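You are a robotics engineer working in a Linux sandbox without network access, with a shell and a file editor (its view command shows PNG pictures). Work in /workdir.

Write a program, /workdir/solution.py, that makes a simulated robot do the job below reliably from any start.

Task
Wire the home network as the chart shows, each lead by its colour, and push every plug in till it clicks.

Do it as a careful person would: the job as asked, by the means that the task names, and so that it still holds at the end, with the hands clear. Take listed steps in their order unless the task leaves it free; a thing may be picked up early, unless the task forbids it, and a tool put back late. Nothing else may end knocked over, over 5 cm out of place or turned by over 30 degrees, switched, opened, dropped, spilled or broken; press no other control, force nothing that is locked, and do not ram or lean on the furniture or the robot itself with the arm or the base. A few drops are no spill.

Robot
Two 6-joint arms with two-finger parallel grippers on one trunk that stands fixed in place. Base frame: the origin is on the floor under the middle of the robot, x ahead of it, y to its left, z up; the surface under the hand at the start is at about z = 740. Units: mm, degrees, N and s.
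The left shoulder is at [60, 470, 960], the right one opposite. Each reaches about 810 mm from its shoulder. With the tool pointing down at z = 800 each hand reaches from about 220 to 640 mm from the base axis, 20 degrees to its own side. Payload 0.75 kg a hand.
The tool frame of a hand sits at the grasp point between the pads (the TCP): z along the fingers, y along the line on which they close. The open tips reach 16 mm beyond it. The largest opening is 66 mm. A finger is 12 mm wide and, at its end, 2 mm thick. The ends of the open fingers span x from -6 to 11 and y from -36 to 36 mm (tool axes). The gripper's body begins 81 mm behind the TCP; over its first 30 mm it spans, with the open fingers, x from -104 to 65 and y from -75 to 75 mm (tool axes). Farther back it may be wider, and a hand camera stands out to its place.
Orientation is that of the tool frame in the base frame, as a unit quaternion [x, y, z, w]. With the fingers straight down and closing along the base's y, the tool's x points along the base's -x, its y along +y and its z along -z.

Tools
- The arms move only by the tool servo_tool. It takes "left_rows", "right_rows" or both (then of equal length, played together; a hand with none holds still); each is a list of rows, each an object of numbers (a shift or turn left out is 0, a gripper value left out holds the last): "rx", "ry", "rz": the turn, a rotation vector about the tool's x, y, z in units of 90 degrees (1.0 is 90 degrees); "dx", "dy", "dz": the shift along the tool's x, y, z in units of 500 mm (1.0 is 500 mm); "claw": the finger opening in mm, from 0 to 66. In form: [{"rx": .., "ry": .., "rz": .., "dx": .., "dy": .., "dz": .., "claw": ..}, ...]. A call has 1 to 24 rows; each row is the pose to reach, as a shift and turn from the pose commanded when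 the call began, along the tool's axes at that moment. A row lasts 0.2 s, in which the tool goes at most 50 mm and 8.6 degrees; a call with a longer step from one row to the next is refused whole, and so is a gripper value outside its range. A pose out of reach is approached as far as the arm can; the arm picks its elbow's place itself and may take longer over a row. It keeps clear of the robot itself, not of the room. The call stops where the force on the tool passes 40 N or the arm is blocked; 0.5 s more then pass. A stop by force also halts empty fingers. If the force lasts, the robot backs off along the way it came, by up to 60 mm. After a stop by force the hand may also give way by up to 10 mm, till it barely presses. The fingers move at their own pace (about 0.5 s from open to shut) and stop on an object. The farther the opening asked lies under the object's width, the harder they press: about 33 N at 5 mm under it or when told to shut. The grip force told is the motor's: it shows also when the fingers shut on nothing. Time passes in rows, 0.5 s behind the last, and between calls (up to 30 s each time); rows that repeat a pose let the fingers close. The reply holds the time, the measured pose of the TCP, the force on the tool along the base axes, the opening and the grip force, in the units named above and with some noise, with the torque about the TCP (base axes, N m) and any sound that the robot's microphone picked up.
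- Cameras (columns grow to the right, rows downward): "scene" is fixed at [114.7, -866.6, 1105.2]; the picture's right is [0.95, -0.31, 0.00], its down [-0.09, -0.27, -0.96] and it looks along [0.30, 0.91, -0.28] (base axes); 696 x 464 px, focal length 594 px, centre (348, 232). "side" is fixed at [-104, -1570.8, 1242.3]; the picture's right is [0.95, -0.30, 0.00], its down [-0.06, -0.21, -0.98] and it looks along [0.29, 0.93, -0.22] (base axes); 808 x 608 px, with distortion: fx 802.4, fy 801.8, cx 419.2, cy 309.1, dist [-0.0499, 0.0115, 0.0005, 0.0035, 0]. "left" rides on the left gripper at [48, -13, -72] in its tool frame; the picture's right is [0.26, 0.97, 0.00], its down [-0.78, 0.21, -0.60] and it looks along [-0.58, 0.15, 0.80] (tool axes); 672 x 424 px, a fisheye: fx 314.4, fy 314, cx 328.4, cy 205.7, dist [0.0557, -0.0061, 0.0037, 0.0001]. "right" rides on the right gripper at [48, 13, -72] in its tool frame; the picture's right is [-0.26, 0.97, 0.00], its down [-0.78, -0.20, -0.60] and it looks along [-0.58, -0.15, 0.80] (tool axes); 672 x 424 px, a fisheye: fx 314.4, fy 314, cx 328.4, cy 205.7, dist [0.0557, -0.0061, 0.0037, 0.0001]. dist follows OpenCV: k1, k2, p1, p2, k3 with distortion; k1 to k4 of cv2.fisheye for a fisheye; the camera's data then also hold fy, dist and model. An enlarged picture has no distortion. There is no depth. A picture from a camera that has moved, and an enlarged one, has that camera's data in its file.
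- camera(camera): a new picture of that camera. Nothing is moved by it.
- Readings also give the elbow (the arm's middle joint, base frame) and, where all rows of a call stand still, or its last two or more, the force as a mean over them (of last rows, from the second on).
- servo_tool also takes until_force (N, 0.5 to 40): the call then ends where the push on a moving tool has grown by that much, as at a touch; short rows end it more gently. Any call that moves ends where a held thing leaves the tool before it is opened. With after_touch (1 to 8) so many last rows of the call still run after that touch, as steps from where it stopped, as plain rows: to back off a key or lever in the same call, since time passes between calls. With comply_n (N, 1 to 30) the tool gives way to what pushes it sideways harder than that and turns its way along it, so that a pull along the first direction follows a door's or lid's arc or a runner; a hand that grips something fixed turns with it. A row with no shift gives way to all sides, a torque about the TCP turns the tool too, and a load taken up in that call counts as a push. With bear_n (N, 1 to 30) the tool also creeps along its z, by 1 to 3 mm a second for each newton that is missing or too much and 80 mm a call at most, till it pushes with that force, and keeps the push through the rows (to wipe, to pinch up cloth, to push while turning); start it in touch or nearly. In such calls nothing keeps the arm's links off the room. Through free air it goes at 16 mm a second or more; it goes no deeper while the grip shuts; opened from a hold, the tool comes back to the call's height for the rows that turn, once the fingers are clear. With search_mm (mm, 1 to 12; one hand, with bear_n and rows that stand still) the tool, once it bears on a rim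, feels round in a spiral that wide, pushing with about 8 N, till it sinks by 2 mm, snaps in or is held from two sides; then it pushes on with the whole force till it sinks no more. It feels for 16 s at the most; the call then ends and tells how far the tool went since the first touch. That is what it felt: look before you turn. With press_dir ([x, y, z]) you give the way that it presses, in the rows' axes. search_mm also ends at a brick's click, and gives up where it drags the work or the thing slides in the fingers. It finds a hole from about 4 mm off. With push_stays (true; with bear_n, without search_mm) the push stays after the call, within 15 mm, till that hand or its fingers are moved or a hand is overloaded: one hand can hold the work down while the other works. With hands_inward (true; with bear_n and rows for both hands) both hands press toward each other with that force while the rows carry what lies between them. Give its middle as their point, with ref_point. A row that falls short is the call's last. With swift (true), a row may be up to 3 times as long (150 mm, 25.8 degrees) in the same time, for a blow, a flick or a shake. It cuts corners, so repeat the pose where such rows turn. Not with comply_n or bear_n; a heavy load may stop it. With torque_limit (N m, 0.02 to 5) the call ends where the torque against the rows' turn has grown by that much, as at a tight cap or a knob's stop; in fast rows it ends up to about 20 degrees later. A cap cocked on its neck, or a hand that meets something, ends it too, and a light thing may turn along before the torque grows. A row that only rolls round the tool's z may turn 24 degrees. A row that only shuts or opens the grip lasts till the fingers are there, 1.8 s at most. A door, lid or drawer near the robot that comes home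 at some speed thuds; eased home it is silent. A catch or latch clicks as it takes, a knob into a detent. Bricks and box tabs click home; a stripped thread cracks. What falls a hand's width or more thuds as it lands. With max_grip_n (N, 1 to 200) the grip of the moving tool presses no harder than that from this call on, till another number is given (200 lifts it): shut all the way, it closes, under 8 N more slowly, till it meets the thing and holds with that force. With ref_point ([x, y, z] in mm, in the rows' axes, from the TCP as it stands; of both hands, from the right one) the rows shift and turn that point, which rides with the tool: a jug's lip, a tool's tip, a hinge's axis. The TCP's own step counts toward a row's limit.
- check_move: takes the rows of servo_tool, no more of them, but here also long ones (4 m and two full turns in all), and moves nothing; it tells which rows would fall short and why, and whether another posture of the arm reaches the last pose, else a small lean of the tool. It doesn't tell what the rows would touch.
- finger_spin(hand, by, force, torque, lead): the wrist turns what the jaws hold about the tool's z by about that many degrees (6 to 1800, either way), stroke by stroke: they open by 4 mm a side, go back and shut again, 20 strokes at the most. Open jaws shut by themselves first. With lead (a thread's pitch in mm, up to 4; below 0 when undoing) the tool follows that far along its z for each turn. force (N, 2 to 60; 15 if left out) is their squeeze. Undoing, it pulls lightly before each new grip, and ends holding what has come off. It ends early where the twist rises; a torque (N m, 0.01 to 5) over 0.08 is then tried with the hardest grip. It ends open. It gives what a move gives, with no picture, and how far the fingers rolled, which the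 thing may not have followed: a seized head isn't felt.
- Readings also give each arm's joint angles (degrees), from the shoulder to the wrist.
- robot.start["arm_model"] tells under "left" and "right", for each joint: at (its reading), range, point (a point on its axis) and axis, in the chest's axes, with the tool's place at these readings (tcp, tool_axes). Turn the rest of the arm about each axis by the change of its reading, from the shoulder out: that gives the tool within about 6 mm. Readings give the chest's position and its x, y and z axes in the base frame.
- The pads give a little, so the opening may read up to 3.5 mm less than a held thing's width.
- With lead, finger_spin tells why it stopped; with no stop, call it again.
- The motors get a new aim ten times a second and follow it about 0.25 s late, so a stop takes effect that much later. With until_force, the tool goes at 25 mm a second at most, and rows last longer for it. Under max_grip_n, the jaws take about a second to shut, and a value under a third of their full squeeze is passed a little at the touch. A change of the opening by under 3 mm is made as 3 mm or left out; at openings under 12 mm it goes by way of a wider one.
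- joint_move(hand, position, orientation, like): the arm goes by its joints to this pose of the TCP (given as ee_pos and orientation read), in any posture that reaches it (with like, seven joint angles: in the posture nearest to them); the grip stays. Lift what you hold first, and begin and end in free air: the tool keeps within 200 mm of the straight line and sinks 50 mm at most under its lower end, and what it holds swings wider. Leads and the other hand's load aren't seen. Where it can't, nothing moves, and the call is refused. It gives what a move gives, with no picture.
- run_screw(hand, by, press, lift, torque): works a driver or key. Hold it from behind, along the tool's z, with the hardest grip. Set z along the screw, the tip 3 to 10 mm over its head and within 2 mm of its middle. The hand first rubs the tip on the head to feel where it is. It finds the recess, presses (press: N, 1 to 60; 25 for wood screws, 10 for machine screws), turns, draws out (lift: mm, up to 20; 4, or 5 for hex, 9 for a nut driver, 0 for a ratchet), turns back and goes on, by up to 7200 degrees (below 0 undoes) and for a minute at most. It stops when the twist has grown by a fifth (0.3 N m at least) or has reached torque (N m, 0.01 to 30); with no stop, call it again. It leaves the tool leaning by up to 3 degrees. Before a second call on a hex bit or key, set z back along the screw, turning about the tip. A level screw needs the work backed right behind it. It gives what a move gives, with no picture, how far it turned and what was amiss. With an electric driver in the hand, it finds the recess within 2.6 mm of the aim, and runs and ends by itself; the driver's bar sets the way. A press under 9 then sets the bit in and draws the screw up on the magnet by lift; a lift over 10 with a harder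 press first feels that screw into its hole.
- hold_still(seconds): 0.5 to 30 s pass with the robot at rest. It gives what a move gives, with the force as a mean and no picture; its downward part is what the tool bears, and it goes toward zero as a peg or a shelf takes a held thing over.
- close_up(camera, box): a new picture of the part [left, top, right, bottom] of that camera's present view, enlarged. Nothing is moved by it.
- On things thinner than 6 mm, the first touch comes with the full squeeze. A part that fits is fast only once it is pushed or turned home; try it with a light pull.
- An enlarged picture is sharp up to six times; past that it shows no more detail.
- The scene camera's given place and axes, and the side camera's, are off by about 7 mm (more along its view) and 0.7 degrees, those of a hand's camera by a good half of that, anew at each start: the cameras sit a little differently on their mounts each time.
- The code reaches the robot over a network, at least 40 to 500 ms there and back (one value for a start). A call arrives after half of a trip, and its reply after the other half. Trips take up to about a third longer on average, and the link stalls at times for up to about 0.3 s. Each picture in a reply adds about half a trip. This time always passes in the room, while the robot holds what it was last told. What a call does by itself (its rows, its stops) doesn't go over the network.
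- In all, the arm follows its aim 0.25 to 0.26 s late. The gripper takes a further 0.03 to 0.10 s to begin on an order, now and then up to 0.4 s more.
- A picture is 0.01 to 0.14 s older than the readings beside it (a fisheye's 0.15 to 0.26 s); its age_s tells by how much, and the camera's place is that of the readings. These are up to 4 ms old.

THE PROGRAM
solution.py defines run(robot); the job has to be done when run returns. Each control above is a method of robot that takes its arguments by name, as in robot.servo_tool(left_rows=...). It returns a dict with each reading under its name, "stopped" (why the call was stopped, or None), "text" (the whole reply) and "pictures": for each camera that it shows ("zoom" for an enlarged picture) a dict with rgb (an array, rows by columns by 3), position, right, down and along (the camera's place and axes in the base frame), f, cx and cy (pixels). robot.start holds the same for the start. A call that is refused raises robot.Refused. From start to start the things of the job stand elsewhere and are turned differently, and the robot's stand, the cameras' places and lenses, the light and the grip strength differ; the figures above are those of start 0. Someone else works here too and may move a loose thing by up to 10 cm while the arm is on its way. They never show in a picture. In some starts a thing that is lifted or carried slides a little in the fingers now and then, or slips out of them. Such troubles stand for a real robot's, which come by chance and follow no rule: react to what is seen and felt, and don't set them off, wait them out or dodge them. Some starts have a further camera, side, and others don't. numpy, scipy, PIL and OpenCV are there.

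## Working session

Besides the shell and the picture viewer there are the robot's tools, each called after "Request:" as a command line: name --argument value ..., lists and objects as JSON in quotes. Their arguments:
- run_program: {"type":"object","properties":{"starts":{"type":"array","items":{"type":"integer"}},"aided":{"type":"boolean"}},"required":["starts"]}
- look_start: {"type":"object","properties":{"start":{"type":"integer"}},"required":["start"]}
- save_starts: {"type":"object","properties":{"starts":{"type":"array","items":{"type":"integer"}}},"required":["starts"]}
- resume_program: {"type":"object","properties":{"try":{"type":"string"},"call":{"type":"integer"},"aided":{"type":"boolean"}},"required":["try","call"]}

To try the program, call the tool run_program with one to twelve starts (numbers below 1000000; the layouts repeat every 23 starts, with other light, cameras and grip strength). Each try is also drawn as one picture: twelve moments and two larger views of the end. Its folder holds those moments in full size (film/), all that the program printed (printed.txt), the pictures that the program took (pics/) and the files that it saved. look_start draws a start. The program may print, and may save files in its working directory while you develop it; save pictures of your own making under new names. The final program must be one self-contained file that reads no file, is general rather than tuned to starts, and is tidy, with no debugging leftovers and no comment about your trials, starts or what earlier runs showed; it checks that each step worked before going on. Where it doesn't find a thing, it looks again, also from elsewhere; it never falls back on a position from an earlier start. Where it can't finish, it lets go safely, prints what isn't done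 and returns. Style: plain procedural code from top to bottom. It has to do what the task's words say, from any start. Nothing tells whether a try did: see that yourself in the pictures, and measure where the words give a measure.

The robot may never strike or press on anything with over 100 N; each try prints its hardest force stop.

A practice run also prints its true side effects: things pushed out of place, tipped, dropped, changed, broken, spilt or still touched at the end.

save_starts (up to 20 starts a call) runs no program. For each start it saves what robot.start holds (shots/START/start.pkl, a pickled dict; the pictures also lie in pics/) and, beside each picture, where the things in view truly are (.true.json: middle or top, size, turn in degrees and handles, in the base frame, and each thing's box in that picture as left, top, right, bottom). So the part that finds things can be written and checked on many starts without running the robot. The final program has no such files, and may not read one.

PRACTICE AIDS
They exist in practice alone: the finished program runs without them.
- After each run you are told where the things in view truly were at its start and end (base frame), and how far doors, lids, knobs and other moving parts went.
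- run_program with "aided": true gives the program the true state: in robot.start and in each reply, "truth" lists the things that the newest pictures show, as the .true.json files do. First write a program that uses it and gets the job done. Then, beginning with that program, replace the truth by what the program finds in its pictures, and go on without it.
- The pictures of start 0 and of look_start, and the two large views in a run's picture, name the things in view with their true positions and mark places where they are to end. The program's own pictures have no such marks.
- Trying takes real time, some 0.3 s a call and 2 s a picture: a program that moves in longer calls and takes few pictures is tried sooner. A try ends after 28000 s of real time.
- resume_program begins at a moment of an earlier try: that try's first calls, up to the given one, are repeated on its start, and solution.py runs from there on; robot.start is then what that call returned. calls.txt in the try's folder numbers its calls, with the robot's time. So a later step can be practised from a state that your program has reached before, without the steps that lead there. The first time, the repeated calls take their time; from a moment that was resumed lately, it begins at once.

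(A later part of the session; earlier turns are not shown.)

```bash
cd /workdir && cat src/i_run.py
```

```text
# The job as a whole: look, choose the next move, make it, and check.
MOST_STEPS, MOST_FAILURES, MOST_DRAGS = 70, 22, 6


def is_plug(found):
    return found["score"] > 0.5 and found["share"] > 0.3 and found["score"] + found["share"] > 1.1


def findings(view, located):
    """What a view shows: where the leads lie, and the loose plugs, each with how sure it is and what a grip costs."""
    plugs = [f for colour in COLOURS for f in find_plugs(view, colour) if is_plug(f)]
    for f in plugs:
        distance = np.linalg.norm(f["pose"][1] - view["camera"][1])
        f.update(camera=view["camera"], merit=f["score"] + f["share"] + 0.3 * located - distance / 600,
                 grip_cost=choose_grip(view, f)[0])
    return {"pic": view["pic"], "camera": view["camera"], "plugs": plugs, "leads": lead_pixels(view)}


def survey(hands, filled, closely):
    """Look over the table from above. Gives the findings of each view."""
    places = [(290, 40, 1000, 3), (300, 170, 1000, -12), (290, 310, 1000, 0)]
    if closely:
        places += [(330, 90, 920, 5), (270, 180, 930, -8), (370, 260, 920, 0), (340, 420, 940, 0), (260, 430, 960, -8)]
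    views = []
    for hand in hands:
        for pose in (lookout(hand, *place) for place in places):
            if np.isfinite(strain(hand, pose)):
                travel(hand, pose, FREE_HEIGHT, 15, 45)
                pics, located = look(hand, filled, least=60)
                views.append(findings(hand_view(hand, pics[0]), located))
        park(hand)
    return views


def loose_plugs(views, colour):
    """The plugs of a colour that lie on the table, the surest first."""
    found = [f for view in views for f in view["plugs"] if f["colour"] == colour]
    plugs = []
    for f in sorted(found, key=lambda f: -f["merit"]):
        if all(np.linalg.norm(f["pose"][1] - g["pose"][1]) > (16 if f["camera"] is g["camera"] else 35) for g in plugs):
            plugs.append(f)
    return plugs


def check_seat(hands, job, socket):
    """Make sure that a socket's plug is home: push it again where it stands out. False where it is gone."""
    hand = min(hands, key=lambda hand: socket_cost(hand, socket, seat_pitch(hand, socket)))
    colour = next(colour for colour, sockets in job["wiring"].items() if socket in sockets)
    park(hands[hand is hands[0]])
    pose = view_seat(hand, socket, colour, job["filled"])
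    for _ in range(2):
        if pose is not None and not is_home(pose):
            push_again(hand, socket, colour, pose)
            pose = view_seat(hand, socket, colour, job["filled"])
    if pose is None:
        job["filled"].remove(socket)
    job["doubtful"][socket] = pose is not None and not is_home(pose)
    return pose is not None


def take_stock(hands, job, closely):
    """Find the loose plugs and give each its socket, so that no lead crosses itself."""
    views = survey(hands, job["filled"], closely)
    plugs, ends = {}, job["ends"]
    for colour, sockets in job["wiring"].items():
        found = loose_plugs(views, colour)
        if sum(f["score"] + f["share"] > 1.5 for f in found) > len(set(sockets) - set(job["filled"])):
            for socket in set(sockets) & set(job["filled"]):
                check_seat(hands, job, socket)
            for hand in hands:
                park(hand)
        free = [socket for socket in sockets if socket not in job["filled"]]
        found = sorted(found[:len(free)], key=lambda f: -f["pose"][1][1])
        if len(found) == 1:
            free.sort(key=lambda socket: np.linalg.norm(ends[socket, :2] - found[0]["pose"][1][:2]))
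        for socket, plug in zip(free, found):
            plugs[socket] = plug
            ends[socket] = *plug["pose"][1][:2], heading(plug["pose"])
    ends[job["filled"]] = HOMES[job["filled"]]
    return plugs, views


def lead_paths(job, views):
    """Where each lead lies."""
    grid = np.stack(np.broadcast_arrays(np.arange(-300.0, -25, 3)[:, None], np.arange(-600.0, 500, 3)[None], 5.0), -1)
    shown = np.zeros((len(COLOURS),) + grid.shape[:2], bool)
    for view in views:
        uv, near = project(view["pic"], view["camera"], grid), abs(grid[..., 1] - view["camera"][1][1]) < 200
        shown |= [near & (sample(lead.astype(np.uint8), uv, cv2.INTER_NEAREST, 0) > 0) for lead in view["leads"]]
    first = [job["wiring"][colour][0] for colour in COLOURS]
    paths = lead_path(job["ends"][first], job["ends"][job["mate"][first]])
    return np.array([traced(path, as_complex(grid[cells])) for path, cells in zip(paths, shown)])


def ways_to_grip(hands, pose):
    """The ways (cost, hand, pitch, backward) in which a plug at this pose can be gripped."""
    ways = [(reach_cost(hand, pose, pitch, backward) + backward + abs(pitch - 22) / 50, hand, pitch, backward)
            for hand in hands for pitch in (-10, 0, 10) + PITCHES for backward in (False, True)]
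    return [way for way in ways if np.isfinite(way[0])]


def way_to_socket(ways, socket, failures):
    """The best of the ways for plugging in; after a failure, one with another pitch."""
    liked = PITCHES[(1 + 2 * failures) % len(PITCHES)]
    ways = [(cost + socket_cost(hand, socket, pitch) + abs(pitch - liked) / 15 * (failures > 0), hand, pitch, backward)
            for cost, hand, pitch, backward in ways if pitch in PITCHES and not backward]
    return min(ways, key=lambda way: way[0], default=(np.inf, None, 0, False))


def way_to_spot(ways, spot, yaw):
    """The best of the ways for laying a plug on a spot, turned by about yaw; and the pose in which it then lies."""
    options = []
    for off in (0, -20, 20, -45, 45, -80, 80, -120, 120):
        pose = pose_at([*spot[:2], yaw + off])
        for cost, hand, *grip in ways:
            options.append(((cost + reach_cost(hand, pose, *grip) + abs(off) / 30, hand, *grip), pose))
    return min(options, key=lambda option: option[0][0], default=((np.inf, None, 0, False), None))


def present_state(hands, job, plugs):
    """The state that the plan starts from.

    weight scales what a plug's cover costs to what the views show around it; askew is what it costs in addition to
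    take it from where it lies straight to its socket.
    """
    ends, count = job["ends"], len(HOMES)
    place = abs(as_complex(ends[:, None] - SPOTS)).argmin(1)
    place[job["filled"] + [-1]] = IN_SOCKET
    reach = np.where(place[:, None] == IN_SOCKET, np.inf, np.full((count, 2), 3.0))
    weight, askew = np.ones(count), np.zeros(count)
    covered = clutter(distances(as_complex(ends), job["paths"]), job["lead"])
    for k, plug in plugs.items():
        ways = ways_to_grip(hands, plug["pose"])
        reach[k] = [min([way[0] for way in ways if way[1] is hand] + [20]) for hand in hands]
        askew[k] = np.clip(way_to_socket(ways, k, 0)[0] - (reach[k] + job["lay"][k][-1]).min(), 0, 20)
        weight[k] = min(0.4 + 0.7 * plug["grip_cost"] / (covered[k] + 0.3), 3)
    return {"ends": ends, "place": place, "over": job["over"], "paths": job["paths"], "reach": reach,
            "weight": weight, "askew": askew, "cost": 0.0, "moves": np.zeros(0, int)}


def choose_move(hands, job, plugs, views):
    """The socket whose plug is moved next and the spot where it is laid (None for the socket itself), if any."""
    job["paths"], job["over"] = lead_paths(job, views), layering(views)
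    delays = [min(0.7 * failures, 1.4) if k in plugs else np.inf for k, failures in enumerate(job["failures"])]
    moves = plan_moves(job, present_state(hands, job, plugs), delays)
    if not len(moves):
        return None
    socket, place = moves[0].tolist()
    return socket, None if place == IN_SOCKET else SPOTS[place]


def cord_run(job, socket):
    """A lead's path from one of its plugs on, and the length along it."""
    path = job["paths"][job["lead"][socket]][::1 if socket < job["mate"][socket] else -1]
    return path, np.r_[0, np.cumsum(abs(np.diff(path)))]


def trapped_plug(job, socket, spot):
    """Whether a plug has to be drawn out before this move: its socket, and up to what length its cord is held down."""
    ends, over, lead, mate = job["ends"], job["over"], job["lead"][socket], job["mate"][socket]
    places = np.array([ends[socket], HOMES[socket] if spot is None else spot, ends[mate]])
    here, there, other = enclosed(as_complex(places), job["paths"])
    wound = over[:, lead] & over[lead] & (here == other)
    for end, above in ((socket, wound | over[:, lead] & (here != there)), (mate, wound)):
        path, length = cord_run(job, end)
        under = ((distances(path, job["paths"]) < 14) & above).any(1) & (length < 220)
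        if under.any() and end not in job["filled"] + [len(SOCKETS)] and job["drags"][end] < MOST_DRAGS:
            return end, length[under].max()
    overhung = ends[socket, 0] > -38 and any(abs(ends[socket, 1] - SOCKETS[k, 1]) < 32 for k in job["filled"])
    return (socket, 0) if job["misses"][socket] > 1 or overhung and job["drags"][socket] < MOST_DRAGS else None


def drag_back(hands, job, socket, buried):
    """Draw a plug out by its cord, gripping that beyond the length that lies buried. True where it was drawn."""
    (path, length), lead, mate, options = cord_run(job, socket), job["lead"][socket], job["mate"][socket], []
    on_table = path.real > TABLE_EDGE + 10 + hands[0]["shift"][0]
    for k in np.flatnonzero((length > max(45, buried + 15)) & (length < buried + 130) & on_table):
        ahead = np.angle(path[k - 1] - path[k + 1], deg=True)
        pose = pose_at([path[k].real, path[k].imag, ahead])
        ways = ways_to_grip(hands, pose)
        for off in (0, -35, 35, -60, 60):
            pull = -70 * turn(Z * (ahead + off))[:, 0] + min(12 + 0.8 * buried, 0.7 * length[k]) * Z
            crowded = clutter(distances(path[k] + np.array([0, as_complex(pull)]), job["paths"]), lead) @ [2, 0.5]
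            dislike = crowded + abs(off) / 60 + length[k] / 60 + pull[0] / 70
            slack = length[-1] - length[k] - np.linalg.norm(pose[1] + pull - np.r_[job["ends"][mate, :2], SOCKET_Z])
            if pull[0] < 0 and (slack > 5 or mate not in job["filled"] + [len(SOCKETS)]):
                drawn = pose[0], pose[1] + pull
                options += [(dislike + cost + reach_cost(hand, drawn, *grip), hand, pose, *grip, pull)
                            for cost, hand, *grip in ways]
    cost, hand, *how = min(options, key=lambda option: option[0], default=(np.inf, None))
    job["drags"][socket] += 1 if np.isfinite(cost) else MOST_DRAGS / 2
    job["misses"][socket] = 0
    return np.isfinite(cost) and pull_cord(hand, COLOURS[lead], *how, job["filled"])


def lay_aside(hand, job, socket, way, origin, within):
    """Lay the held plug on the clearest place within these distances of origin that keeps its lead in shape.

    It stays on its side of the leads that lie on its own, and out of the loop of one that it touches.
    """
    offsets = np.array([[a, b, 0] for a in (-1, -0.5, 0, 0.5, 1) for b in (-1, -0.5, 0, 0.5, 1)])
    places, lead = np.r_[origin[:2], 0] + within * offsets, job["lead"][socket]
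    places[:, 0] = np.minimum(places[:, 0], SPOTS[:, 0].max())
    costs = clutter(distances(as_complex(places), job["paths"]), lead) + np.linalg.norm(offsets, axis=1) / 3
    costs += misfit(job, socket, places, job["ends"][job["mate"][socket]]) / 4
    costs += [min(reach_cost(hand, pose_at([*place[:2], origin[2]]), *way[2:]), 20) for place in places]
    lay = as_complex(job["ends"][socket, None])
    touched = (distances(lay, job["paths"]) < 16) & (np.arange(len(COLOURS)) != lead)
    wrong = enclosed(as_complex(places), job["paths"]) != enclosed(lay, job["paths"]) & ~touched
    costs += 2.5 * (wrong & (touched | job["over"][:, lead])).sum(1)
    put_down(hand, pose_at([*places[costs.argmin(), :2], origin[2]]), min(tool_pose(hand)[1][2], CARRY_HEIGHT))


def move_plug(hands, job, plug, socket, spot):
    """Take a plug to its socket, or to a spot on the table. True where it got there."""
    ways, origin = ways_to_grip(hands, plug["pose"]), job["ends"][socket].copy()
    if spot is None:
        way = way_to_socket(ways, socket, job["failures"][socket])
    else:
        way, pose = way_to_spot(ways, spot, 0.7 * natural_heading(job, socket, spot, job["ends"][job["mate"][socket]]))
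        job["visits"][socket] += 0.2 + np.exp(-(abs(as_complex(SPOTS - spot)) / 40) ** 2)
    cost, hand, pitch, backward = way
    job["misses"][socket] += 1
    if not np.isfinite(cost):
        return False
    if spot is None:
        scout(hand, socket, pitch, job["filled"])
    if not pick_up(hand, plug, pitch, backward, job["filled"]):
        return False
    if carries_cord(hand) and job["snags"][socket] < 4:
        job["snags"][socket] += 1
        lay_aside(hand, job, socket, way, origin + 20 * X, (10, 45, 0))
        return False
    job["misses"][socket] = 0
    if spot is not None:
        done = put_down(hand, pose, CARRY_HEIGHT)
        job["ends"][socket] = spot if done else origin
    else:
        done = insert(hand, socket, job["filled"])
        if done:
            job["filled"].append(socket)
            let_go(hand, 32, -18 * X)
            return hand["clicked"] or check_seat(hands, job, socket)
        if np.linalg.norm(held_pose(hand)[1] - SOCKETS[socket]) < 95:
            origin = HOMES[socket] - 70 * X
    if not done and hand["gap"] > 3:
        lay_aside(hand, job, socket, way, origin, (30, 30, 0))
    return done


def clear_hands(hands):
    """Lower and release whatever is still held, and park both hands."""
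    for hand in hands:
        if hand["held"] is not None and hand["gap"] > 3:
            place = held_pose(hand)[1]
            if nudge(hand, X * min(0, SPOTS[:, 0].max() - place[0]), pace=10):
                nudge(hand, Z * (BODY_HALF + 5 - place[2]), pace=10)
        if hand["held"] is not None or hand["gap"] < 18:
            let_go(hand, 28, np.zeros(3))
        park(hand)


def work_step(hands, job):
    """Look, then move one plug; or, once all are in, check them. True when nothing is left to do."""
    empty = [socket for socket in range(len(SOCKETS)) if socket not in job["filled"]]
    if not empty:
        return all([check_seat(hands, job, socket) for socket in range(len(SOCKETS))])
    plugs, views = take_stock(hands, job, False)
    if sum(plug["score"] + plug["share"] > 1.3 for plug in plugs.values()) + len(job["filled"]) < len(SOCKETS):
        plugs, views = take_stock(hands, job, True)
    move = choose_move(hands, job, plugs, views)
    if move is None:
        socket = min(empty, key=lambda socket: job["drags"][socket])
        job["filled"].append(socket)
        job["failures"][socket] += 2
        if not check_seat(hands, job, socket):
            clear_hands(hands)
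            drag_back(hands, job, socket, 0)
    elif trapped_plug(job, *move):
        drag_back(hands, job, *trapped_plug(job, *move))
    elif not move_plug(hands, job, plugs[move[0]], *move):
        job["failures"][move[0]] += 1
    return False


def run(robot):
    hands = [make_hand(robot, "right"), make_hand(robot, "left")]
    if not find_row(hands):
        print("Not done: the devices were not found, so nothing is plugged in.")
        return
    wiring = read_chart(hands)
    if wiring is None:
        print("Not done: the chart could not be read, so nothing is plugged in.")
        return
    job = make_job(hands, wiring)
    finished = False
    for step in range(MOST_STEPS + 1):
        try:
            clear_hands(hands)
            if finished or step == MOST_STEPS or sum(job["failures"]) > MOST_FAILURES:
                break
            finished = work_step(hands, job)
        except robot.Refused as refusal:
            print("A step was refused:", refusal)
    for socket, name in enumerate(SOCKET_NAMES):
        if socket not in job["filled"]:
            print("Not done: no plug is in", name)
        elif job["doubtful"][socket]:
            print("Not done: the plug still stands out of", name)
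```

```bash
cd /workdir && cat src/f_arm.py
```

```text
# The arms: moving them, and correcting their readings on what their cameras show.
TABLE_HEIGHT = 740.0
CARRY_HEIGHT = 80.0
FREE_HEIGHT = 120.0


def note(hand, reply):
    name = hand["name"]
    hand["read"] = Rotation.from_quat(reply[name + "_orientation"]).as_matrix(), np.array(reply[name + "_ee_pos"])
    hand["gap"] = reply[name + "_finger_gap"]
    hand["force"] = np.array(reply[name + "_force"], float)
    hand["clicked"] |= any(word in str(reply.get("heard", "")) for word in ("snap", "click"))


def make_hand(robot, name):
    """What is known of one arm. Its readings give the tool's pose in the row's frame by a turn and a shift.

    These change with the posture; fixes holds those that were seen, each with the tool's pose at the time.
    """
    model = robot.start["arm_model"][name]
    chest = np.array(robot.start["chest position"], float)
    shoulder, elbow, wrist, tcp = (np.array(p, float) for p in (*(model["point"][k] for k in (1, 3, 5)), model["tcp"]))
    hand = {"robot": robot, "name": name, "side": 1 if name == "left" else -1, "shoulder": chest + shoulder,
            "links": np.linalg.norm([elbow - shoulder, wrist - elbow, tcp - wrist], axis=1),
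            "turn": np.eye(3), "shift": np.array([-500.0, 0, -TABLE_HEIGHT]), "fixes": [], "held": None,
            "clicked": False}
    note(hand, robot.start)
    pic = robot.start["pictures"][name]
    hand["mount"] = calibrate_mount(pic, chain(inverse(hand["read"]), given_pose(pic)), hand["gap"])
    return hand


def tool_pose(hand):
    return hand["turn"] @ hand["read"][0], hand["read"][1] + hand["shift"]


def unlike(a, b):
    """How far apart two poses are, a degree counting as 4 mm."""
    return np.linalg.norm(a[1] - b[1]) + 4 * np.linalg.norm(angles(a[0] @ b[0].T))


def recall(hand, pose):
    """Take up the fix that was seen nearest to a tool pose."""
    if hand["fixes"]:
        _, hand["turn"], hand["shift"] = min(hand["fixes"], key=lambda fix: unlike(fix[0], pose))


def bears(hand):
    return hand["force"][2] > 5


def lookout(hand, x, y, z, pitch, yaw=0):
    """A tool pose given in the base frame, y toward the hand's own side and yaw away from it, in the row's frame."""
    return hand["turn"] @ tool_axes(pitch, -yaw * hand["side"]), np.array([x, y * hand["side"], z]) + hand["shift"]


def strain(hand, pose):
    """How awkward a tool pose is for the arm; infinite where it is out of reach."""
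    R, p = hand["turn"].T @ pose[0], pose[1] - hand["shift"]
    upper, fore, last = hand["links"]
    span = p - last * R[:, 2] - hand["shoulder"]
    length = np.linalg.norm(span)
    slack = upper + fore - length
    if slack < 14 or length < 150 or span[0] < 40:
        return np.inf
    side = unit(np.cross(Z, span))
    dip = np.degrees(np.arccos((fore ** 2 + length ** 2 - upper ** 2) / (2 * fore * length)))
    forearm = turn(side * dip) @ span / length
    M = np.c_[np.cross(side, forearm), side, forearm].T @ R
    roll, bend, spin = np.degrees([np.arctan2(M[1, 2], M[0, 2]), np.arccos(M[2, 2]), np.arctan2(M[2, 1], -M[2, 0])])
    if abs(spin) > 163 or abs(roll) > 135 or bend > 115:
        return np.inf
    return (max(0, 55 - slack) / 25) ** 2 + (max(0, 24 - bend) / 12) ** 2 + (max(0, abs(roll) - 70) / 30) ** 2


def send(hand, rows, **options):
    reply = hand["robot"].servo_tool(**{hand["name"] + "_rows": rows}, **options)
    note(hand, reply)
    return reply


def follow(hand, ends, pace, **options):
    """Move the tool in one call through the ends (shift and turn, in the row's axes). False where it was stopped."""
    R = tool_pose(hand)[0]
    rows, last = [], np.zeros(6)
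    for end in ends:
        count = np.ceil(max(1, np.linalg.norm((end - last)[:3]) / pace, np.linalg.norm((end - last)[3:]) / 6))
        for x in np.linspace(last, end, int(count) + 1)[1:]:
            values = np.r_[x[:3] @ R / 500, x[3:] @ R / 90].tolist()
            rows.append(dict(zip(("dx", "dy", "dz", "rx", "ry", "rz"), values)))
        last = end
    return len(rows) < 24 and not send(hand, rows + rows[-1:], **options)["stopped"]


def nudge(hand, shift, spin=(0, 0, 0), pace=30.0):
    """Shift and turn the tool, both given in the row's axes. False where it was stopped."""
    parts = int(max(np.linalg.norm(shift) / pace, np.linalg.norm(spin) / 6) / 22) + 1
    return all(follow(hand, [np.r_[shift, spin] / parts], pace) for _ in range(parts))


def offset_to(hand, pose):
    R, p = tool_pose(hand)
    return pose[1] - p, angles(pose[0] @ R.T)


def go(hand, pose, within, tries=3, pace=30.0):
    """Bring the tool near a pose, making up for the joints' give, or down till it bears. False where it was stopped."""
    for k in range(tries):
        shift, spin = offset_to(hand, pose)
        if bears(hand) and shift[2] < 1:
            break
        if np.linalg.norm(spin) < max(1.0, within / 3):
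            if np.linalg.norm(shift) < within:
                break
            spin = spin * (k == 0)
        if not nudge(hand, shift, spin, pace):
            return False
    return True


def swing(hand, shift, spin, back):
    """A small move that arrives from the side back. The joints' friction then leaves the same lag each time."""
    pace = max(9.0, np.linalg.norm(shift + back) / 12)
    return follow(hand, [np.r_[shift + back, spin], np.r_[shift, spin]], pace)


def approach(hand, pose, back, within, tries=4):
    """Bring the tool exactly to a pose that is near, arriving from the side back. False where it met something."""
    for k in range(tries):
        shift, spin = offset_to(hand, pose)
        askew = k == 0 or np.linalg.norm(spin) > 1.3
        if not askew and np.linalg.norm(shift) < within:
            break
        if not swing(hand, shift, spin * askew, back) or np.linalg.norm(hand["force"]) > 16:
            return False
    return True


def travel(hand, pose, height, within=6.0, pace=40.0):
    """Go to a pose without sinking under height on the way there. False where it was stopped."""
    R, p = tool_pose(hand)
    if p[2] < height - 12 and not go(hand, (R, np.r_[p[:2], height]), 12, 2, min(pace, 20)):
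        return False
    recall(hand, pose)
    if pose[1][2] < height - 12 and not go(hand, (pose[0], np.r_[pose[1][:2], height]), 12, 2, pace):
        return False
    return go(hand, pose, within, 3, pace)


def outward(hand):
    """The level way from the shoulder to the tool."""
    return (hand["read"][1] - hand["shoulder"]) * [1, 1, 0]


def give(hand, force):
    """How far a force on the tool pushes it off its command, as the joints are soft."""
    arm = outward(hand)
    axes, reach = np.array([unit(np.cross(Z, arm)), unit(arm), Z]), np.linalg.norm(arm) / 550
    softness = np.array([[3.0 * reach ** 2, 0, 0], [0, 0.9, 0.9 * reach], [0, 0.9 * reach, 1.7 * reach ** 2]])
    return axes.T @ softness @ axes @ force


def unload(hand):
    """Take back the part of the command that only strains the arm against what the tool bears on."""
    for share in (0.8, 0.6, 0.45, 0.45):
        if np.linalg.norm(hand["force"]) < 8 and not bears(hand):
            break
        nudge(hand, share * give(hand, hand["force"]), pace=12)


def set_fingers(hand, opening):
    send(hand, [{"claw": float(opening)}] * 3)


def take_picture(hand, around=None, size=200):
    """A picture of the hand's camera, or an enlarged one around a point of the row's frame."""
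    if around is None:
        hand["lens"] = hand["robot"].camera(camera=hand["name"])["pictures"][hand["name"]]
        return hand["lens"]
    h, w = hand["lens"]["rgb"].shape[:2]
    uv = project(hand["lens"], chain(tool_pose(hand), hand["mount"]), around)
    left, top = np.clip(uv - size / 2, 0, [w - size, h - size]).astype(int).tolist()
    return hand["robot"].close_up(camera=hand["name"], box=[left, top, left + size, top + size])["pictures"]["zoom"]


def hand_view(hand, pic):
    camera = chain(tool_pose(hand), hand["mount"])
    mask = finger_mask(pic, hand["mount"], hand["gap"] + 1.2 * (hand["gap"] < 18), 1.5)
    return make_view(pic, camera, mask, table_pixels(pic, camera))


def row_mask(hand, pic):
    """What hides the row in a picture: the fingers, the held plug and whatever has a lead's colour."""
    mask = finger_mask(pic, hand["mount"], hand["gap"]).astype(np.uint8)
    rgb = cv2.blur(pic["rgb"], (3, 3)).astype(np.float32)
    mask |= (rgb.min(2) < 0.27 * rgb.max(2)) & (rgb.max(2) > 90)
    if hand["held"] is not None:
        R, p = chain(inverse(hand["mount"]), hand["held"])
        for x0, x1, half in ((BODY_BACK, BODY_FRONT, BODY_HALF), (0, NOSE_TIP, 5), (-60, 0, 4.5)):
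            corners = np.array([[x, y, z] for x in (x0, x1) for y in (-half, half) for z in (-half, half)])
            fill_hull(mask, pic, corners @ R.T + p)
    return grow(mask, 1.5 * pic["f"] / 314)


def look(hand, filled, around=None, size=200, least=30, doubt=None):
    """Take a picture, and an enlarged one if asked, and correct the tool's pose on the row where that is seen."""
    pics = [take_picture(hand)]
    if around is not None:
        pics.append(take_picture(hand, around, size))
    tool = tool_pose(hand)
    if doubt is None:
        known = min(unlike(fix[0], tool) for fix in hand["fixes"])
        doubt = min(1.2 + known / 70 + tool[1][2] / 130, 6) * np.repeat([1, 0.28], 3)
    prior = chain(tool, hand["mount"])
    camera, hits, share = locate([(pic, row_mask(hand, pic)) for pic in pics], prior, np.array(doubt, float), filled)
    located = hits >= least and share > 0.6
    if located:
        R, p = chain(camera, inverse(hand["mount"]))
        hand["turn"], hand["shift"] = R @ hand["read"][0].T, p - hand["read"][1]
        hand["fixes"] = [fix for fix in hand["fixes"] if unlike(fix[0], (R, p)) > 30]
        hand["fixes"].append(((R, p), hand["turn"], hand["shift"]))
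    return pics, located


def park(hand):
    """Open fingers, high up on the hand's own side."""
    travel(hand, lookout(hand, 290, 310, 1000, 0), FREE_HEIGHT, 15, 45)
    if hand["gap"] < 60:
        set_fingers(hand, 66)


def find_row(hands):
    """Find where the row of devices stands, for each hand in turn."""
    doubt = (30, 90, 10, 3, 3, 3)
    for hand in hands:
        park(hand)
    for hand in hands:
        for place in ((340, 90, 900, 30), (320, 200, 920, 25), (300, 40, 950, 25), (360, 140, 860, 32)):
            travel(hand, lookout(hand, *place), FREE_HEIGHT, 12)
            located = look(hand, [], least=110, doubt=doubt)[1]
            if located:
                break
        park(hand)
        if not located:
            return False
        hands[-1]["shift"] = hand["shift"]
        doubt = (12, 12, 10, 3, 3, 3)
    return True


def chart_order(pic, camera):
    """The colours of the eight coloured lead ends on the chart, from left to right; None where they don't show."""
    y, z = np.arange(480, -480, -1.5)[None], np.arange(250, 50, -2.0)[:, None]
    votes = {}
    for slope in (-0.08, 0, 0.08):
        plane = np.stack(np.broadcast_arrays(190 + 0.45 * z, y, z + slope * y), -1)
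        img = cv2.blur(sample(pic["rgb"], project(pic, camera, plane), outside=0).astype(np.float32), (1, 3)) + 8
        paper = cv2.morphologyEx(img, cv2.MORPH_CLOSE, np.ones((1, 15), np.uint8))
        r, g, b = np.moveaxis(img / paper, 2, 0)
        ink = np.array([np.minimum(r, g) - b, b - np.maximum(r, g), 1.5 * (g - np.maximum(r, b)), r - np.maximum(g, b)])
        strength = ink.max(0) * (paper.min(2) > 0.6 * paper.max(2))
        peaks = (strength > 0.16) & (strength == cv2.dilate(strength, np.ones((1, 11), np.uint8)))
        for line, ends in zip(ink.argmax(0), peaks):
            if np.bincount(line[ends], minlength=4).tolist() == [2] * 4:
                order = tuple(COLOURS[1 + k] for k in line[ends])
                votes[order] = votes.get(order, 0) + 1
    best = max(votes, key=votes.get, default=None)
    return best if best and votes[best] >= max(5, 0.8 * sum(votes.values())) else None


def read_chart(hands):
    """For each lead colour its sockets. The chart lists the sockets in the row's own order; white takes the first."""
    for place in ((400, 190, 1020, 58, 22), (440, 100, 1040, 50, 0), (430, 120, 980, 62, 10)):
        for hand in hands:
            travel(hand, lookout(hand, *place), FREE_HEIGHT, 15)
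            pic = take_picture(hand)
            order = chart_order(pic, chain(tool_pose(hand), hand["mount"]))
            park(hand)
            if order:
                return {c: [k for k, end in enumerate(("white",) + order) if end == c] for c in COLOURS}
    return None
```

```bash
cd /workdir && cat src/g_work.py
```

```text
# Handling one plug: gripping it, laying it down, plugging it in and checking its seat.
PITCHES = (20, 25, 30, 35, 40)
BEST_GRIP = {"along": -3.0, "tip": 1.5, "opening": 30.0}
CORD_GRIP = {"along": 0.0, "tip": -0.5, "opening": 24.0}
GRIP_PLACES = {-3.0: 0, -0.5: 0.2, -6.0: 0.2, -9.0: 0.8, 3.0: 1.4, 7.0: 1.6, -14.0: 2.2, 13.0: 2.5, -18.0: 3.5}
PLUG_GAP = 14.35


def heading(pose):
    return float(np.degrees(np.arctan2(pose[0][1, 0], pose[0][0, 0])))


def level(pose):
    return turn(Z * heading(pose)), np.r_[pose[1][:2], BODY_HALF]


def grip_pose(grip, pitch, backward=False):
    """The tool in the frame of a plug that it grips: the pads' middle at along, their lowest corner at tip."""
    s, c = np.sin(np.radians(pitch)), np.cos(np.radians(pitch))
    ahead = (11 * s - 3.9 * c) * (-1 if backward else 1)
    height = grip["tip"] - BODY_HALF + 16.2 * c + max(8.7 * s, -0.9 * s)
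    return tool_axes(pitch, 180 * backward), np.array([grip["along"] - ahead, 0, height])


def hover_pose(tool):
    """Where the hand looks at a plug from before it goes down to this tool pose."""
    return tool[0], tool[1] + 55 * Z + 22 * unit(tool[0][:, 0] * [1, 1, 0])


def seated(socket):
    return np.eye(3), SOCKETS[socket] - BODY_FRONT * X


def crowding(view, plug, grip):
    """The share of the room that a grip needs which other leads and plugs take up."""
    inner = grip["opening"] / 2
    beside = [[x * (5.5 + 0.2 * (z - grip["tip"])), side * y, z - BODY_HALF]
              for side in (-1, 1) for x in np.linspace(-1, 1, 5) for z in (grip["tip"] + 3, 12, 17)
              for y in np.linspace(BODY_HALF + 2.5, inner + 2 + 0.3 * z, 4)]
    above = [[x, y, BODY_HALF + 2] for x in np.linspace(-8, 8, 7) for y in (-5, 0, 5)]
    P = np.array(beside + above) + grip["along"] * X
    local = chain(inverse(plug["pose"]), view["camera"])
    uv = project(view["pic"], local, P)
    others = np.max([sample(view["soft"][c], uv[None])[0] for c in COLOURS[1:] if c != plug["colour"]], axis=0)
    if plug["colour"] != "white":
        own = sample(view["soft"][plug["colour"]], uv[None])[0]
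        inside = meets_plug(local[1], P - 2 * np.sign(P) * Y) | meets_plug(local[1], P)
        others = np.maximum(others, own * ~inside)
    return float(np.where(in_view(view["mask"], uv), others > 0.35, 0.1).mean())


def choose_grip(view, plug):
    """The grip that meets the least of other leads, and what it costs."""
    options = []
    for along, awkward in GRIP_PLACES.items():
        for tip, shallow in ((1.5, 0), (5.5, 0.5)):
            for opening, narrow in ((30.0, 0), (22.0, 0.2)):
                grip = {"along": along, "tip": tip, "opening": opening}
                options.append((25 * crowding(view, plug, grip) + awkward + shallow + narrow, grip))
    return min(options, key=lambda option: option[0])


def fit_loose(view, colour, pose):
    """A loose plug's pose in a close view. It may lie flat, or rolled or propped up by a cord."""
    best, share = fit_plug([view], colour, pose, level(pose), np.array([5, 5, 1.5, 5, 4, 8]), (2.0, 1.2, 0.7, 0.7))
    if share < 0.8:
        sight = unit(pose[1] - view["camera"][1])
        for roll, tilt, lift in ((0, 0, 4), (-22, 0, 2), (22, 0, 2), (-40, 0, 3), (40, 0, 3),
                                 (0, 15, 5), (0, -15, 5), (0, 0, 10)):
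            start = level(pose)[0] @ turn([roll, tilt, 0]), level(pose)[1] + sight * lift / sight[2]
            other = fit_plug([view], colour, start, start, np.array([6, 6, 5, 15, 12, 12]), (3.0, 2.0, 1.2, 0.7, 0.7))
            if other[1] > share + 0.08 and other[0][1][2] > BODY_HALF - 2:
                best, share = other
    return best


def hover_over(hand, plug, pitch, backward, filled):
    """Look at a plug from just above it. Gives it as it is now seen, or None where it is no longer there."""
    colour, pose = plug["colour"], plug["pose"]
    for attempt in range(2):
        hover = hover_pose(chain(level(pose), grip_pose(BEST_GRIP, pitch, backward)))
        if not np.isfinite(strain(hand, hover)) or not travel(hand, hover, FREE_HEIGHT, 7):
            return None
        wide, close = (hand_view(hand, pic) for pic in look(hand, filled, around=pose[1], size=150)[0])
        near = [f for view in (close, wide) for f in find_plugs(view, colour)
                if f["score"] > 0.45 and f["share"] > 0.25 and np.linalg.norm(f["pose"][1] - pose[1]) < 35]
        if not near:
            return None
        found = max(near, key=lambda f: f["score"] + f["share"] - np.linalg.norm(f["pose"][1] - pose[1]) / 40)["pose"]
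        if attempt or np.linalg.norm(found[1] - pose[1]) < 12 and abs(heading(chain(inverse(pose), found))) < 15:
            return {"colour": colour, "pose": fit_loose(close, colour, found), "view": wide}
        pose = found


def sink(hand, place):
    """Lower the tool straight down to a place, or till it bears. False where it was stopped."""
    if not swing(hand, place + 1.5 * Z - tool_pose(hand)[1], np.zeros(3), 38 * Z):
        return False
    for _ in range(2):
        above = tool_pose(hand)[1][2] - place[2]
        if above > 1.0 and not bears(hand) and not nudge(hand, -min(above, 5) * Z):
            return False
    unload(hand)
    return True


def close_on(hand, colour, pose, tool, opening):
    """Bring the open fingers down to a tool pose, with a last look at the plug on the way, and shut them on it."""
    R, p = tool
    if not np.isfinite(strain(hand, tool)):
        return False
    set_fingers(hand, opening)
    if not approach(hand, (R, p + 22 * Z), 22 * Z, 1.5):
        return False
    close = hand_view(hand, take_picture(hand, pose[1], 180))
    again, share = fit_plug([close], colour, pose, pose, np.array([2.5, 2.5, 0.7, 3, 2, 3]), (3.0, 1.5, 0.7, 0.7))
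    if share < 0.35 or not sink(hand, p + (again[1] - pose[1]) * [1, 1, 0]):
        return False
    expected = chain(inverse(tool_pose(hand)), again)
    set_fingers(hand, 0)
    if not 5.5 < hand["gap"] < 21:
        set_fingers(hand, opening)
        return False
    hand["held"], hand["colour"] = square_in_fingers(expected), colour
    return True


def pull_cord(hand, colour, pose, pitch, backward, pull, filled):
    """Grip the cord that runs along the table under a pose, draw it by pull and let it go. True where it was held."""
    grip = grip_pose(CORD_GRIP, pitch, backward)
    if not travel(hand, hover_pose(chain(pose, grip)), FREE_HEIGHT, 7):
        return False
    view = hand_view(hand, look(hand, filled)[0][0])
    y = np.arange(-25.0, 26)
    across = np.stack(np.broadcast_arrays(np.arange(-6.0, 7, 2)[:, None], y, 3 - BODY_HALF), -1)
    shown = sample(view["soft"][colour], project(view["pic"], chain(inverse(pose), view["camera"]), across)) > 0.3
    merit = gaussian_filter1d(shown.mean(0), 2) - abs(y) / 150
    R, p = chain(pose, (grip[0], grip[1] + y[merit.argmax()] * Y))
    set_fingers(hand, CORD_GRIP["opening"])
    if merit.max() < 0.2 or not (approach(hand, (R, p + 22 * Z), 22 * Z, 2.5) and sink(hand, p)):
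        return False
    set_fingers(hand, 0)
    held = 1 < hand["gap"] < 7
    if held:
        follow(hand, [np.r_[0.7 * pull[:2], 12, 0, 0, 0], np.r_[pull, 0, 0, 0]], 8, until_force=12)
        nudge(hand, Z * min(0, p[2] + 20 - tool_pose(hand)[1][2]), pace=12)
    let_go(hand, CORD_GRIP["opening"], np.zeros(3))
    return held


def pick_up(hand, plug, pitch, backward, filled):
    """Grip a plug and lift it. The plug's pose in the tool frame is then in hand["held"]."""
    seen = hover_over(hand, plug, pitch, backward, filled)
    if seen is None:
        return False
    pose = seen["pose"]
    grip = choose_grip(seen["view"], seen)[1]
    R, p = level(pose)
    tool = chain((R, p + max(pose[1][2] - BODY_HALF - 1, 0) * Z), grip_pose(grip, pitch, backward))
    if not close_on(hand, plug["colour"], pose, tool, grip["opening"]):
        return False
    out = R[:, 0] * (-25 if grip["along"] < -4 and hand["gap"] < PLUG_GAP else 0)
    return follow(hand, [np.r_[out + 14 * Z, 0, 0, 0], np.r_[out + 36 * Z, 0, 0, 0]], 12)


def carries_cord(hand):
    """Whether another lead is caught between the fingers, beside the held plug or on it."""
    pic = take_picture(hand, held_pose(hand)[1], 170)
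    measure_held(hand, pic)
    view = hand_view(hand, pic)
    top = np.array([[x, y, BODY_HALF] for x in range(-13, 12, 2) for y in range(-5, 6, 2)], float)
    uv = project(pic, chain(inverse(hand["held"]), hand["mount"]), top)
    others = np.max([sample(view["soft"][c], uv[None])[0] for c in COLOURS[1:] if c != hand["colour"]], axis=0)
    return hand["gap"] > PLUG_GAP or (others > 0.35).mean() > 0.12


def square_in_fingers(held):
    """The nearest pose with the plug midway between the pads and its sides flat on them."""
    x = unit(held[0][:, 0] * [1, 0, 1])
    y = Y * np.sign(held[0][1, 1])
    return np.c_[x, y, np.cross(x, y)], held[1] * [1, 0, 1]


def measure_held(hand, pic):
    """Fit the held plug in an enlarged picture, trying other poses where it has slipped. True where it was found."""
    view, colour = dict(hand_view(hand, pic), camera=hand["mount"]), hand["colour"]
    prior = square_in_fingers(hand["held"])

    def fit(start, doubt, reaches, bonus):
        held, share = fit_plug([view], colour, start, start, np.array(doubt), reaches)
        return share + plug_score(view, colour, held, np.zeros((1, 3)))[0] + bonus, share, held

    fits = [fit(prior, [1.5, 0.3, 1.0, 1, 3, 1], (2.0, 1.0, 0.6, 0.6), 0.25)]
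    if fits[0][1] < (0.55 if colour == "white" else 0.8):
        fits += [fit(chain(prior, (turn(Y * tilt), X * along)), [4.5, 0.3, 3, 1, 12, 1], (3.0, 2.0, 1.0, 0.6, 0.6), 0)
                 for tilt in (-35, -22, -10, 0, 10, 22) for along in (-4, 0, 4)]
    _, share, held = max(fits, key=lambda fit: fit[0])
    if share > 0.45:
        hand["held"] = held
    return share > 0.45


def held_pose(hand):
    return chain(tool_pose(hand), hand["held"])


def for_plug(hand, pose):
    """The tool pose that brings the held plug to a pose."""
    return chain(pose, inverse(hand["held"]))


def nose(hand):
    R, p = held_pose(hand)
    return p + NOSE_TIPS[hand["colour"]] * R[:, 0]


def fit_to_insert(hand, socket):
    """Whether the plug is held well enough, and so that the fingers stay clear of the device."""
    R, p = tool = for_plug(hand, seated(socket))
    front = np.linspace([-0.9, 0, 16.2], [-29, 0, -60], 30) @ R.T + p
    top = next(top for y0, y1, top in CASES if y0 < SOCKETS[socket, 1] < y1)
    lowest = min(front[0, 2], (R @ [8.7, 0, 16.2] + p)[2])
    return (12.5 < hand["gap"] < 15.5 and front[front[:, 2] < top, 0].max() < -3.5 and front[0, 0] > -18
            and lowest < SOCKET_Z and np.isfinite(strain(hand, tool)))


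def line_up(hand, aim):
    """Bring the nose just in front of a point on the fronts, each time from straight ahead of it."""
    for gap in (6.0, 3.0) + (2.5,) * 7:
        error = aim - gap * X - nose(hand)
        if gap < 3 and abs(error[0]) < 2 and np.linalg.norm(error[1:]) < 0.7:
            break
        if not swing(hand, error * [0.9, 0.7, 0.6], np.zeros(3), -28 * X):
            return False
    return True


def enter(hand, socket, attempt):
    """Slide the nose into the mouth of a socket. True once it is in.

    On the rim the nose slips down and away from the shoulder, so it is aimed a little above the mouth and short of it.
    """
    away = np.clip(2.2 * unit(outward(hand))[1], -1, 1)
    short, above, sideways = ((1.0, 0.6, 0), (2.2, 1.4, 0), (1.2, 1.6, -1.0), (2.2, 0.6, 1.0))[attempt]
    if not line_up(hand, SOCKETS[socket] + [0, sideways - short * away, above]):
        return False
    for _ in range(2):
        nudge(hand, X * (5 - nose(hand)[0]), pace=2)
        if nose(hand)[0] > 2.2 or np.linalg.norm(nose(hand) - SOCKETS[socket]) > 3.5:
            break
    if nose(hand)[0] < 2.2 and attempt > 1:
        send(hand, [{}] * 6, bear_n=10, search_mm=4, press_dir=(X @ tool_pose(hand)[0]).tolist())
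    return nose(hand)[0] > 2.2 and np.linalg.norm((nose(hand) - SOCKETS[socket])[1:]) < 3.5


def push_home(hand):
    """Push the held plug straight into its socket, step by step harder and rocking it lightly, till it clicks."""
    straight, mouth = held_pose(hand)[0], nose(hand)
    for step, force in enumerate((10, 14, 17, 20, 23, 26, 28, 30, 31, 31, 31, 31)):
        on_rim = np.linalg.norm((nose(hand) - mouth)[1:]) > 4.5 or step > 5 and nose(hand)[0] < 3.6
        if hand["clicked"] or hand["gap"] < 10 or on_rim:
            break
        wanted = np.array([-force, 0, 2.5 * (-1) ** step])
        spin = np.clip(angles(straight @ held_pose(hand)[0].T), -3, 3)
        nudge(hand, 0.75 * give(hand, np.clip(hand["force"] - wanted, -9, 9)), spin, pace=4)
    unload(hand)
    return hand["clicked"]


def scout(hand, socket, pitch, filled):
    """Take a fix in front of a socket while the open fingers still leave a wide view of the row."""
    R, p = chain(seated(socket), grip_pose(BEST_GRIP, pitch))
    for back, above in ((55, 25), (75, 45)):
        if travel(hand, (R, p + [-back, 0, above]), FREE_HEIGHT, 8) and look(hand, filled, around=SOCKETS[socket])[1]:
            break


def insert(hand, socket, filled):
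    """Carry the held plug to a socket and push it in. True once it has clicked, or else sticks in the socket."""
    def before(gap, above=0.0):
        return for_plug(hand, (np.eye(3), SOCKETS[socket] + [-NOSE_TIPS[hand["colour"]] - gap, 0, above]))

    if not travel(hand, before(45, 28), CARRY_HEIGHT, 8, 25):
        return False
    pics, located = look(hand, filled, around=held_pose(hand)[1], size=170)
    if not (measure_held(hand, pics[1]) and fit_to_insert(hand, socket)):
        return False
    for attempt in range(4):
        if not approach(hand, before(13 + 7 * (attempt % 2) * (not located)), -28 * X, 2.0):
            return False
        pics, located = look(hand, filled, around=(held_pose(hand)[1] + SOCKETS[socket]) / 2)
        if not (measure_held(hand, pics[1]) and fit_to_insert(hand, socket)):
            return False
        if np.linalg.norm(angles(held_pose(hand)[0])) > 2 and not approach(hand, before(13), -28 * X, 2.0):
            return False
        hand["clicked"] = False
        entered = enter(hand, socket, attempt)
        if entered and (push_home(hand) or nose(hand)[0] > 6):
            return True
        unload(hand)
        if hand["gap"] < 10 or not nudge(hand, -X * (max(nose(hand)[0], 0) + 22), pace=6):
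            return entered
    return False


def let_go(hand, opening, back):
    """Open the fingers, draw them back a little and lift them clear; open them wide where a cord clings to them."""
    unload(hand)
    set_fingers(hand, opening)
    hand["held"] = None
    follow(hand, [np.r_[back + 4 * Z, 0, 0, 0], np.r_[back + 60 * Z, 0, 0, 0]], 10)
    if hand["force"][2] < -5.5:
        nudge(hand, -30 * Z, pace=10)
        set_fingers(hand, 66)
        nudge(hand, 40 * Z, pace=10)


def put_down(hand, spot, height):
    """Carry the held plug at a height to a pose on the table and leave it there. False where the way was barred."""
    R, p = for_plug(hand, spot)
    lowest = min((R @ [x, 0, 16.2])[2] for x in (-0.9, 8.7)) + p[2]
    p = p + Z * max(1.0, 2.0 - lowest)
    if not travel(hand, (R, p + 25 * Z), height, 6, 25):
        return False
    go(hand, (R, p), 2.0, 3, 10)
    let_go(hand, 28, np.zeros(3))
    return True


def seat_pitch(hand, socket):
    return min(PITCHES, key=lambda pitch: socket_cost(hand, socket, pitch))


def view_seat(hand, socket, colour, filled):
    """Look at a socket from above. Gives the pose of the plug in it, or None where it holds none."""
    home = seated(socket)
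    seen = []
    for back, aside, height in ((30, 0, 85), (45, 15, 85), (60, 30, 120)):
        place = home[1] + [-back, aside * hand["side"], height]
        travel(hand, (tool_axes(seat_pitch(hand, socket)), place), FREE_HEIGHT, 8)
        pics, located = look(hand, filled, around=home[1], size=150)
        view = hand_view(hand, pics[1])
        pose, share = max((fit_plug([view], colour, (home[0], home[1] - out * X), home, np.array([6, 1, 0.5, 2, 3, 2]),
                                    (4, 2, 1, 0.7, 0.7)) for out in (0, 4, 8)), key=lambda fit: fit[1])
        if located and share > 0.6 and is_home(pose):
            return pose
        if share > 0.4:
            seen.append((located + share, pose))
    return max(seen, key=lambda fit: fit[0], default=(0, None))[1]


def is_home(pose):
    return pose[1][0] > -BODY_FRONT - 2.0


def push_again(hand, socket, colour, pose):
    """Grip a plug that stands a little out of its socket and push it home."""
    if close_on(hand, colour, pose, chain((np.eye(3), pose[1]), grip_pose(BEST_GRIP, seat_pitch(hand, socket))), 26):
        hand["clicked"] = False
        push_home(hand)
    let_go(hand, 32, -18 * X)
```

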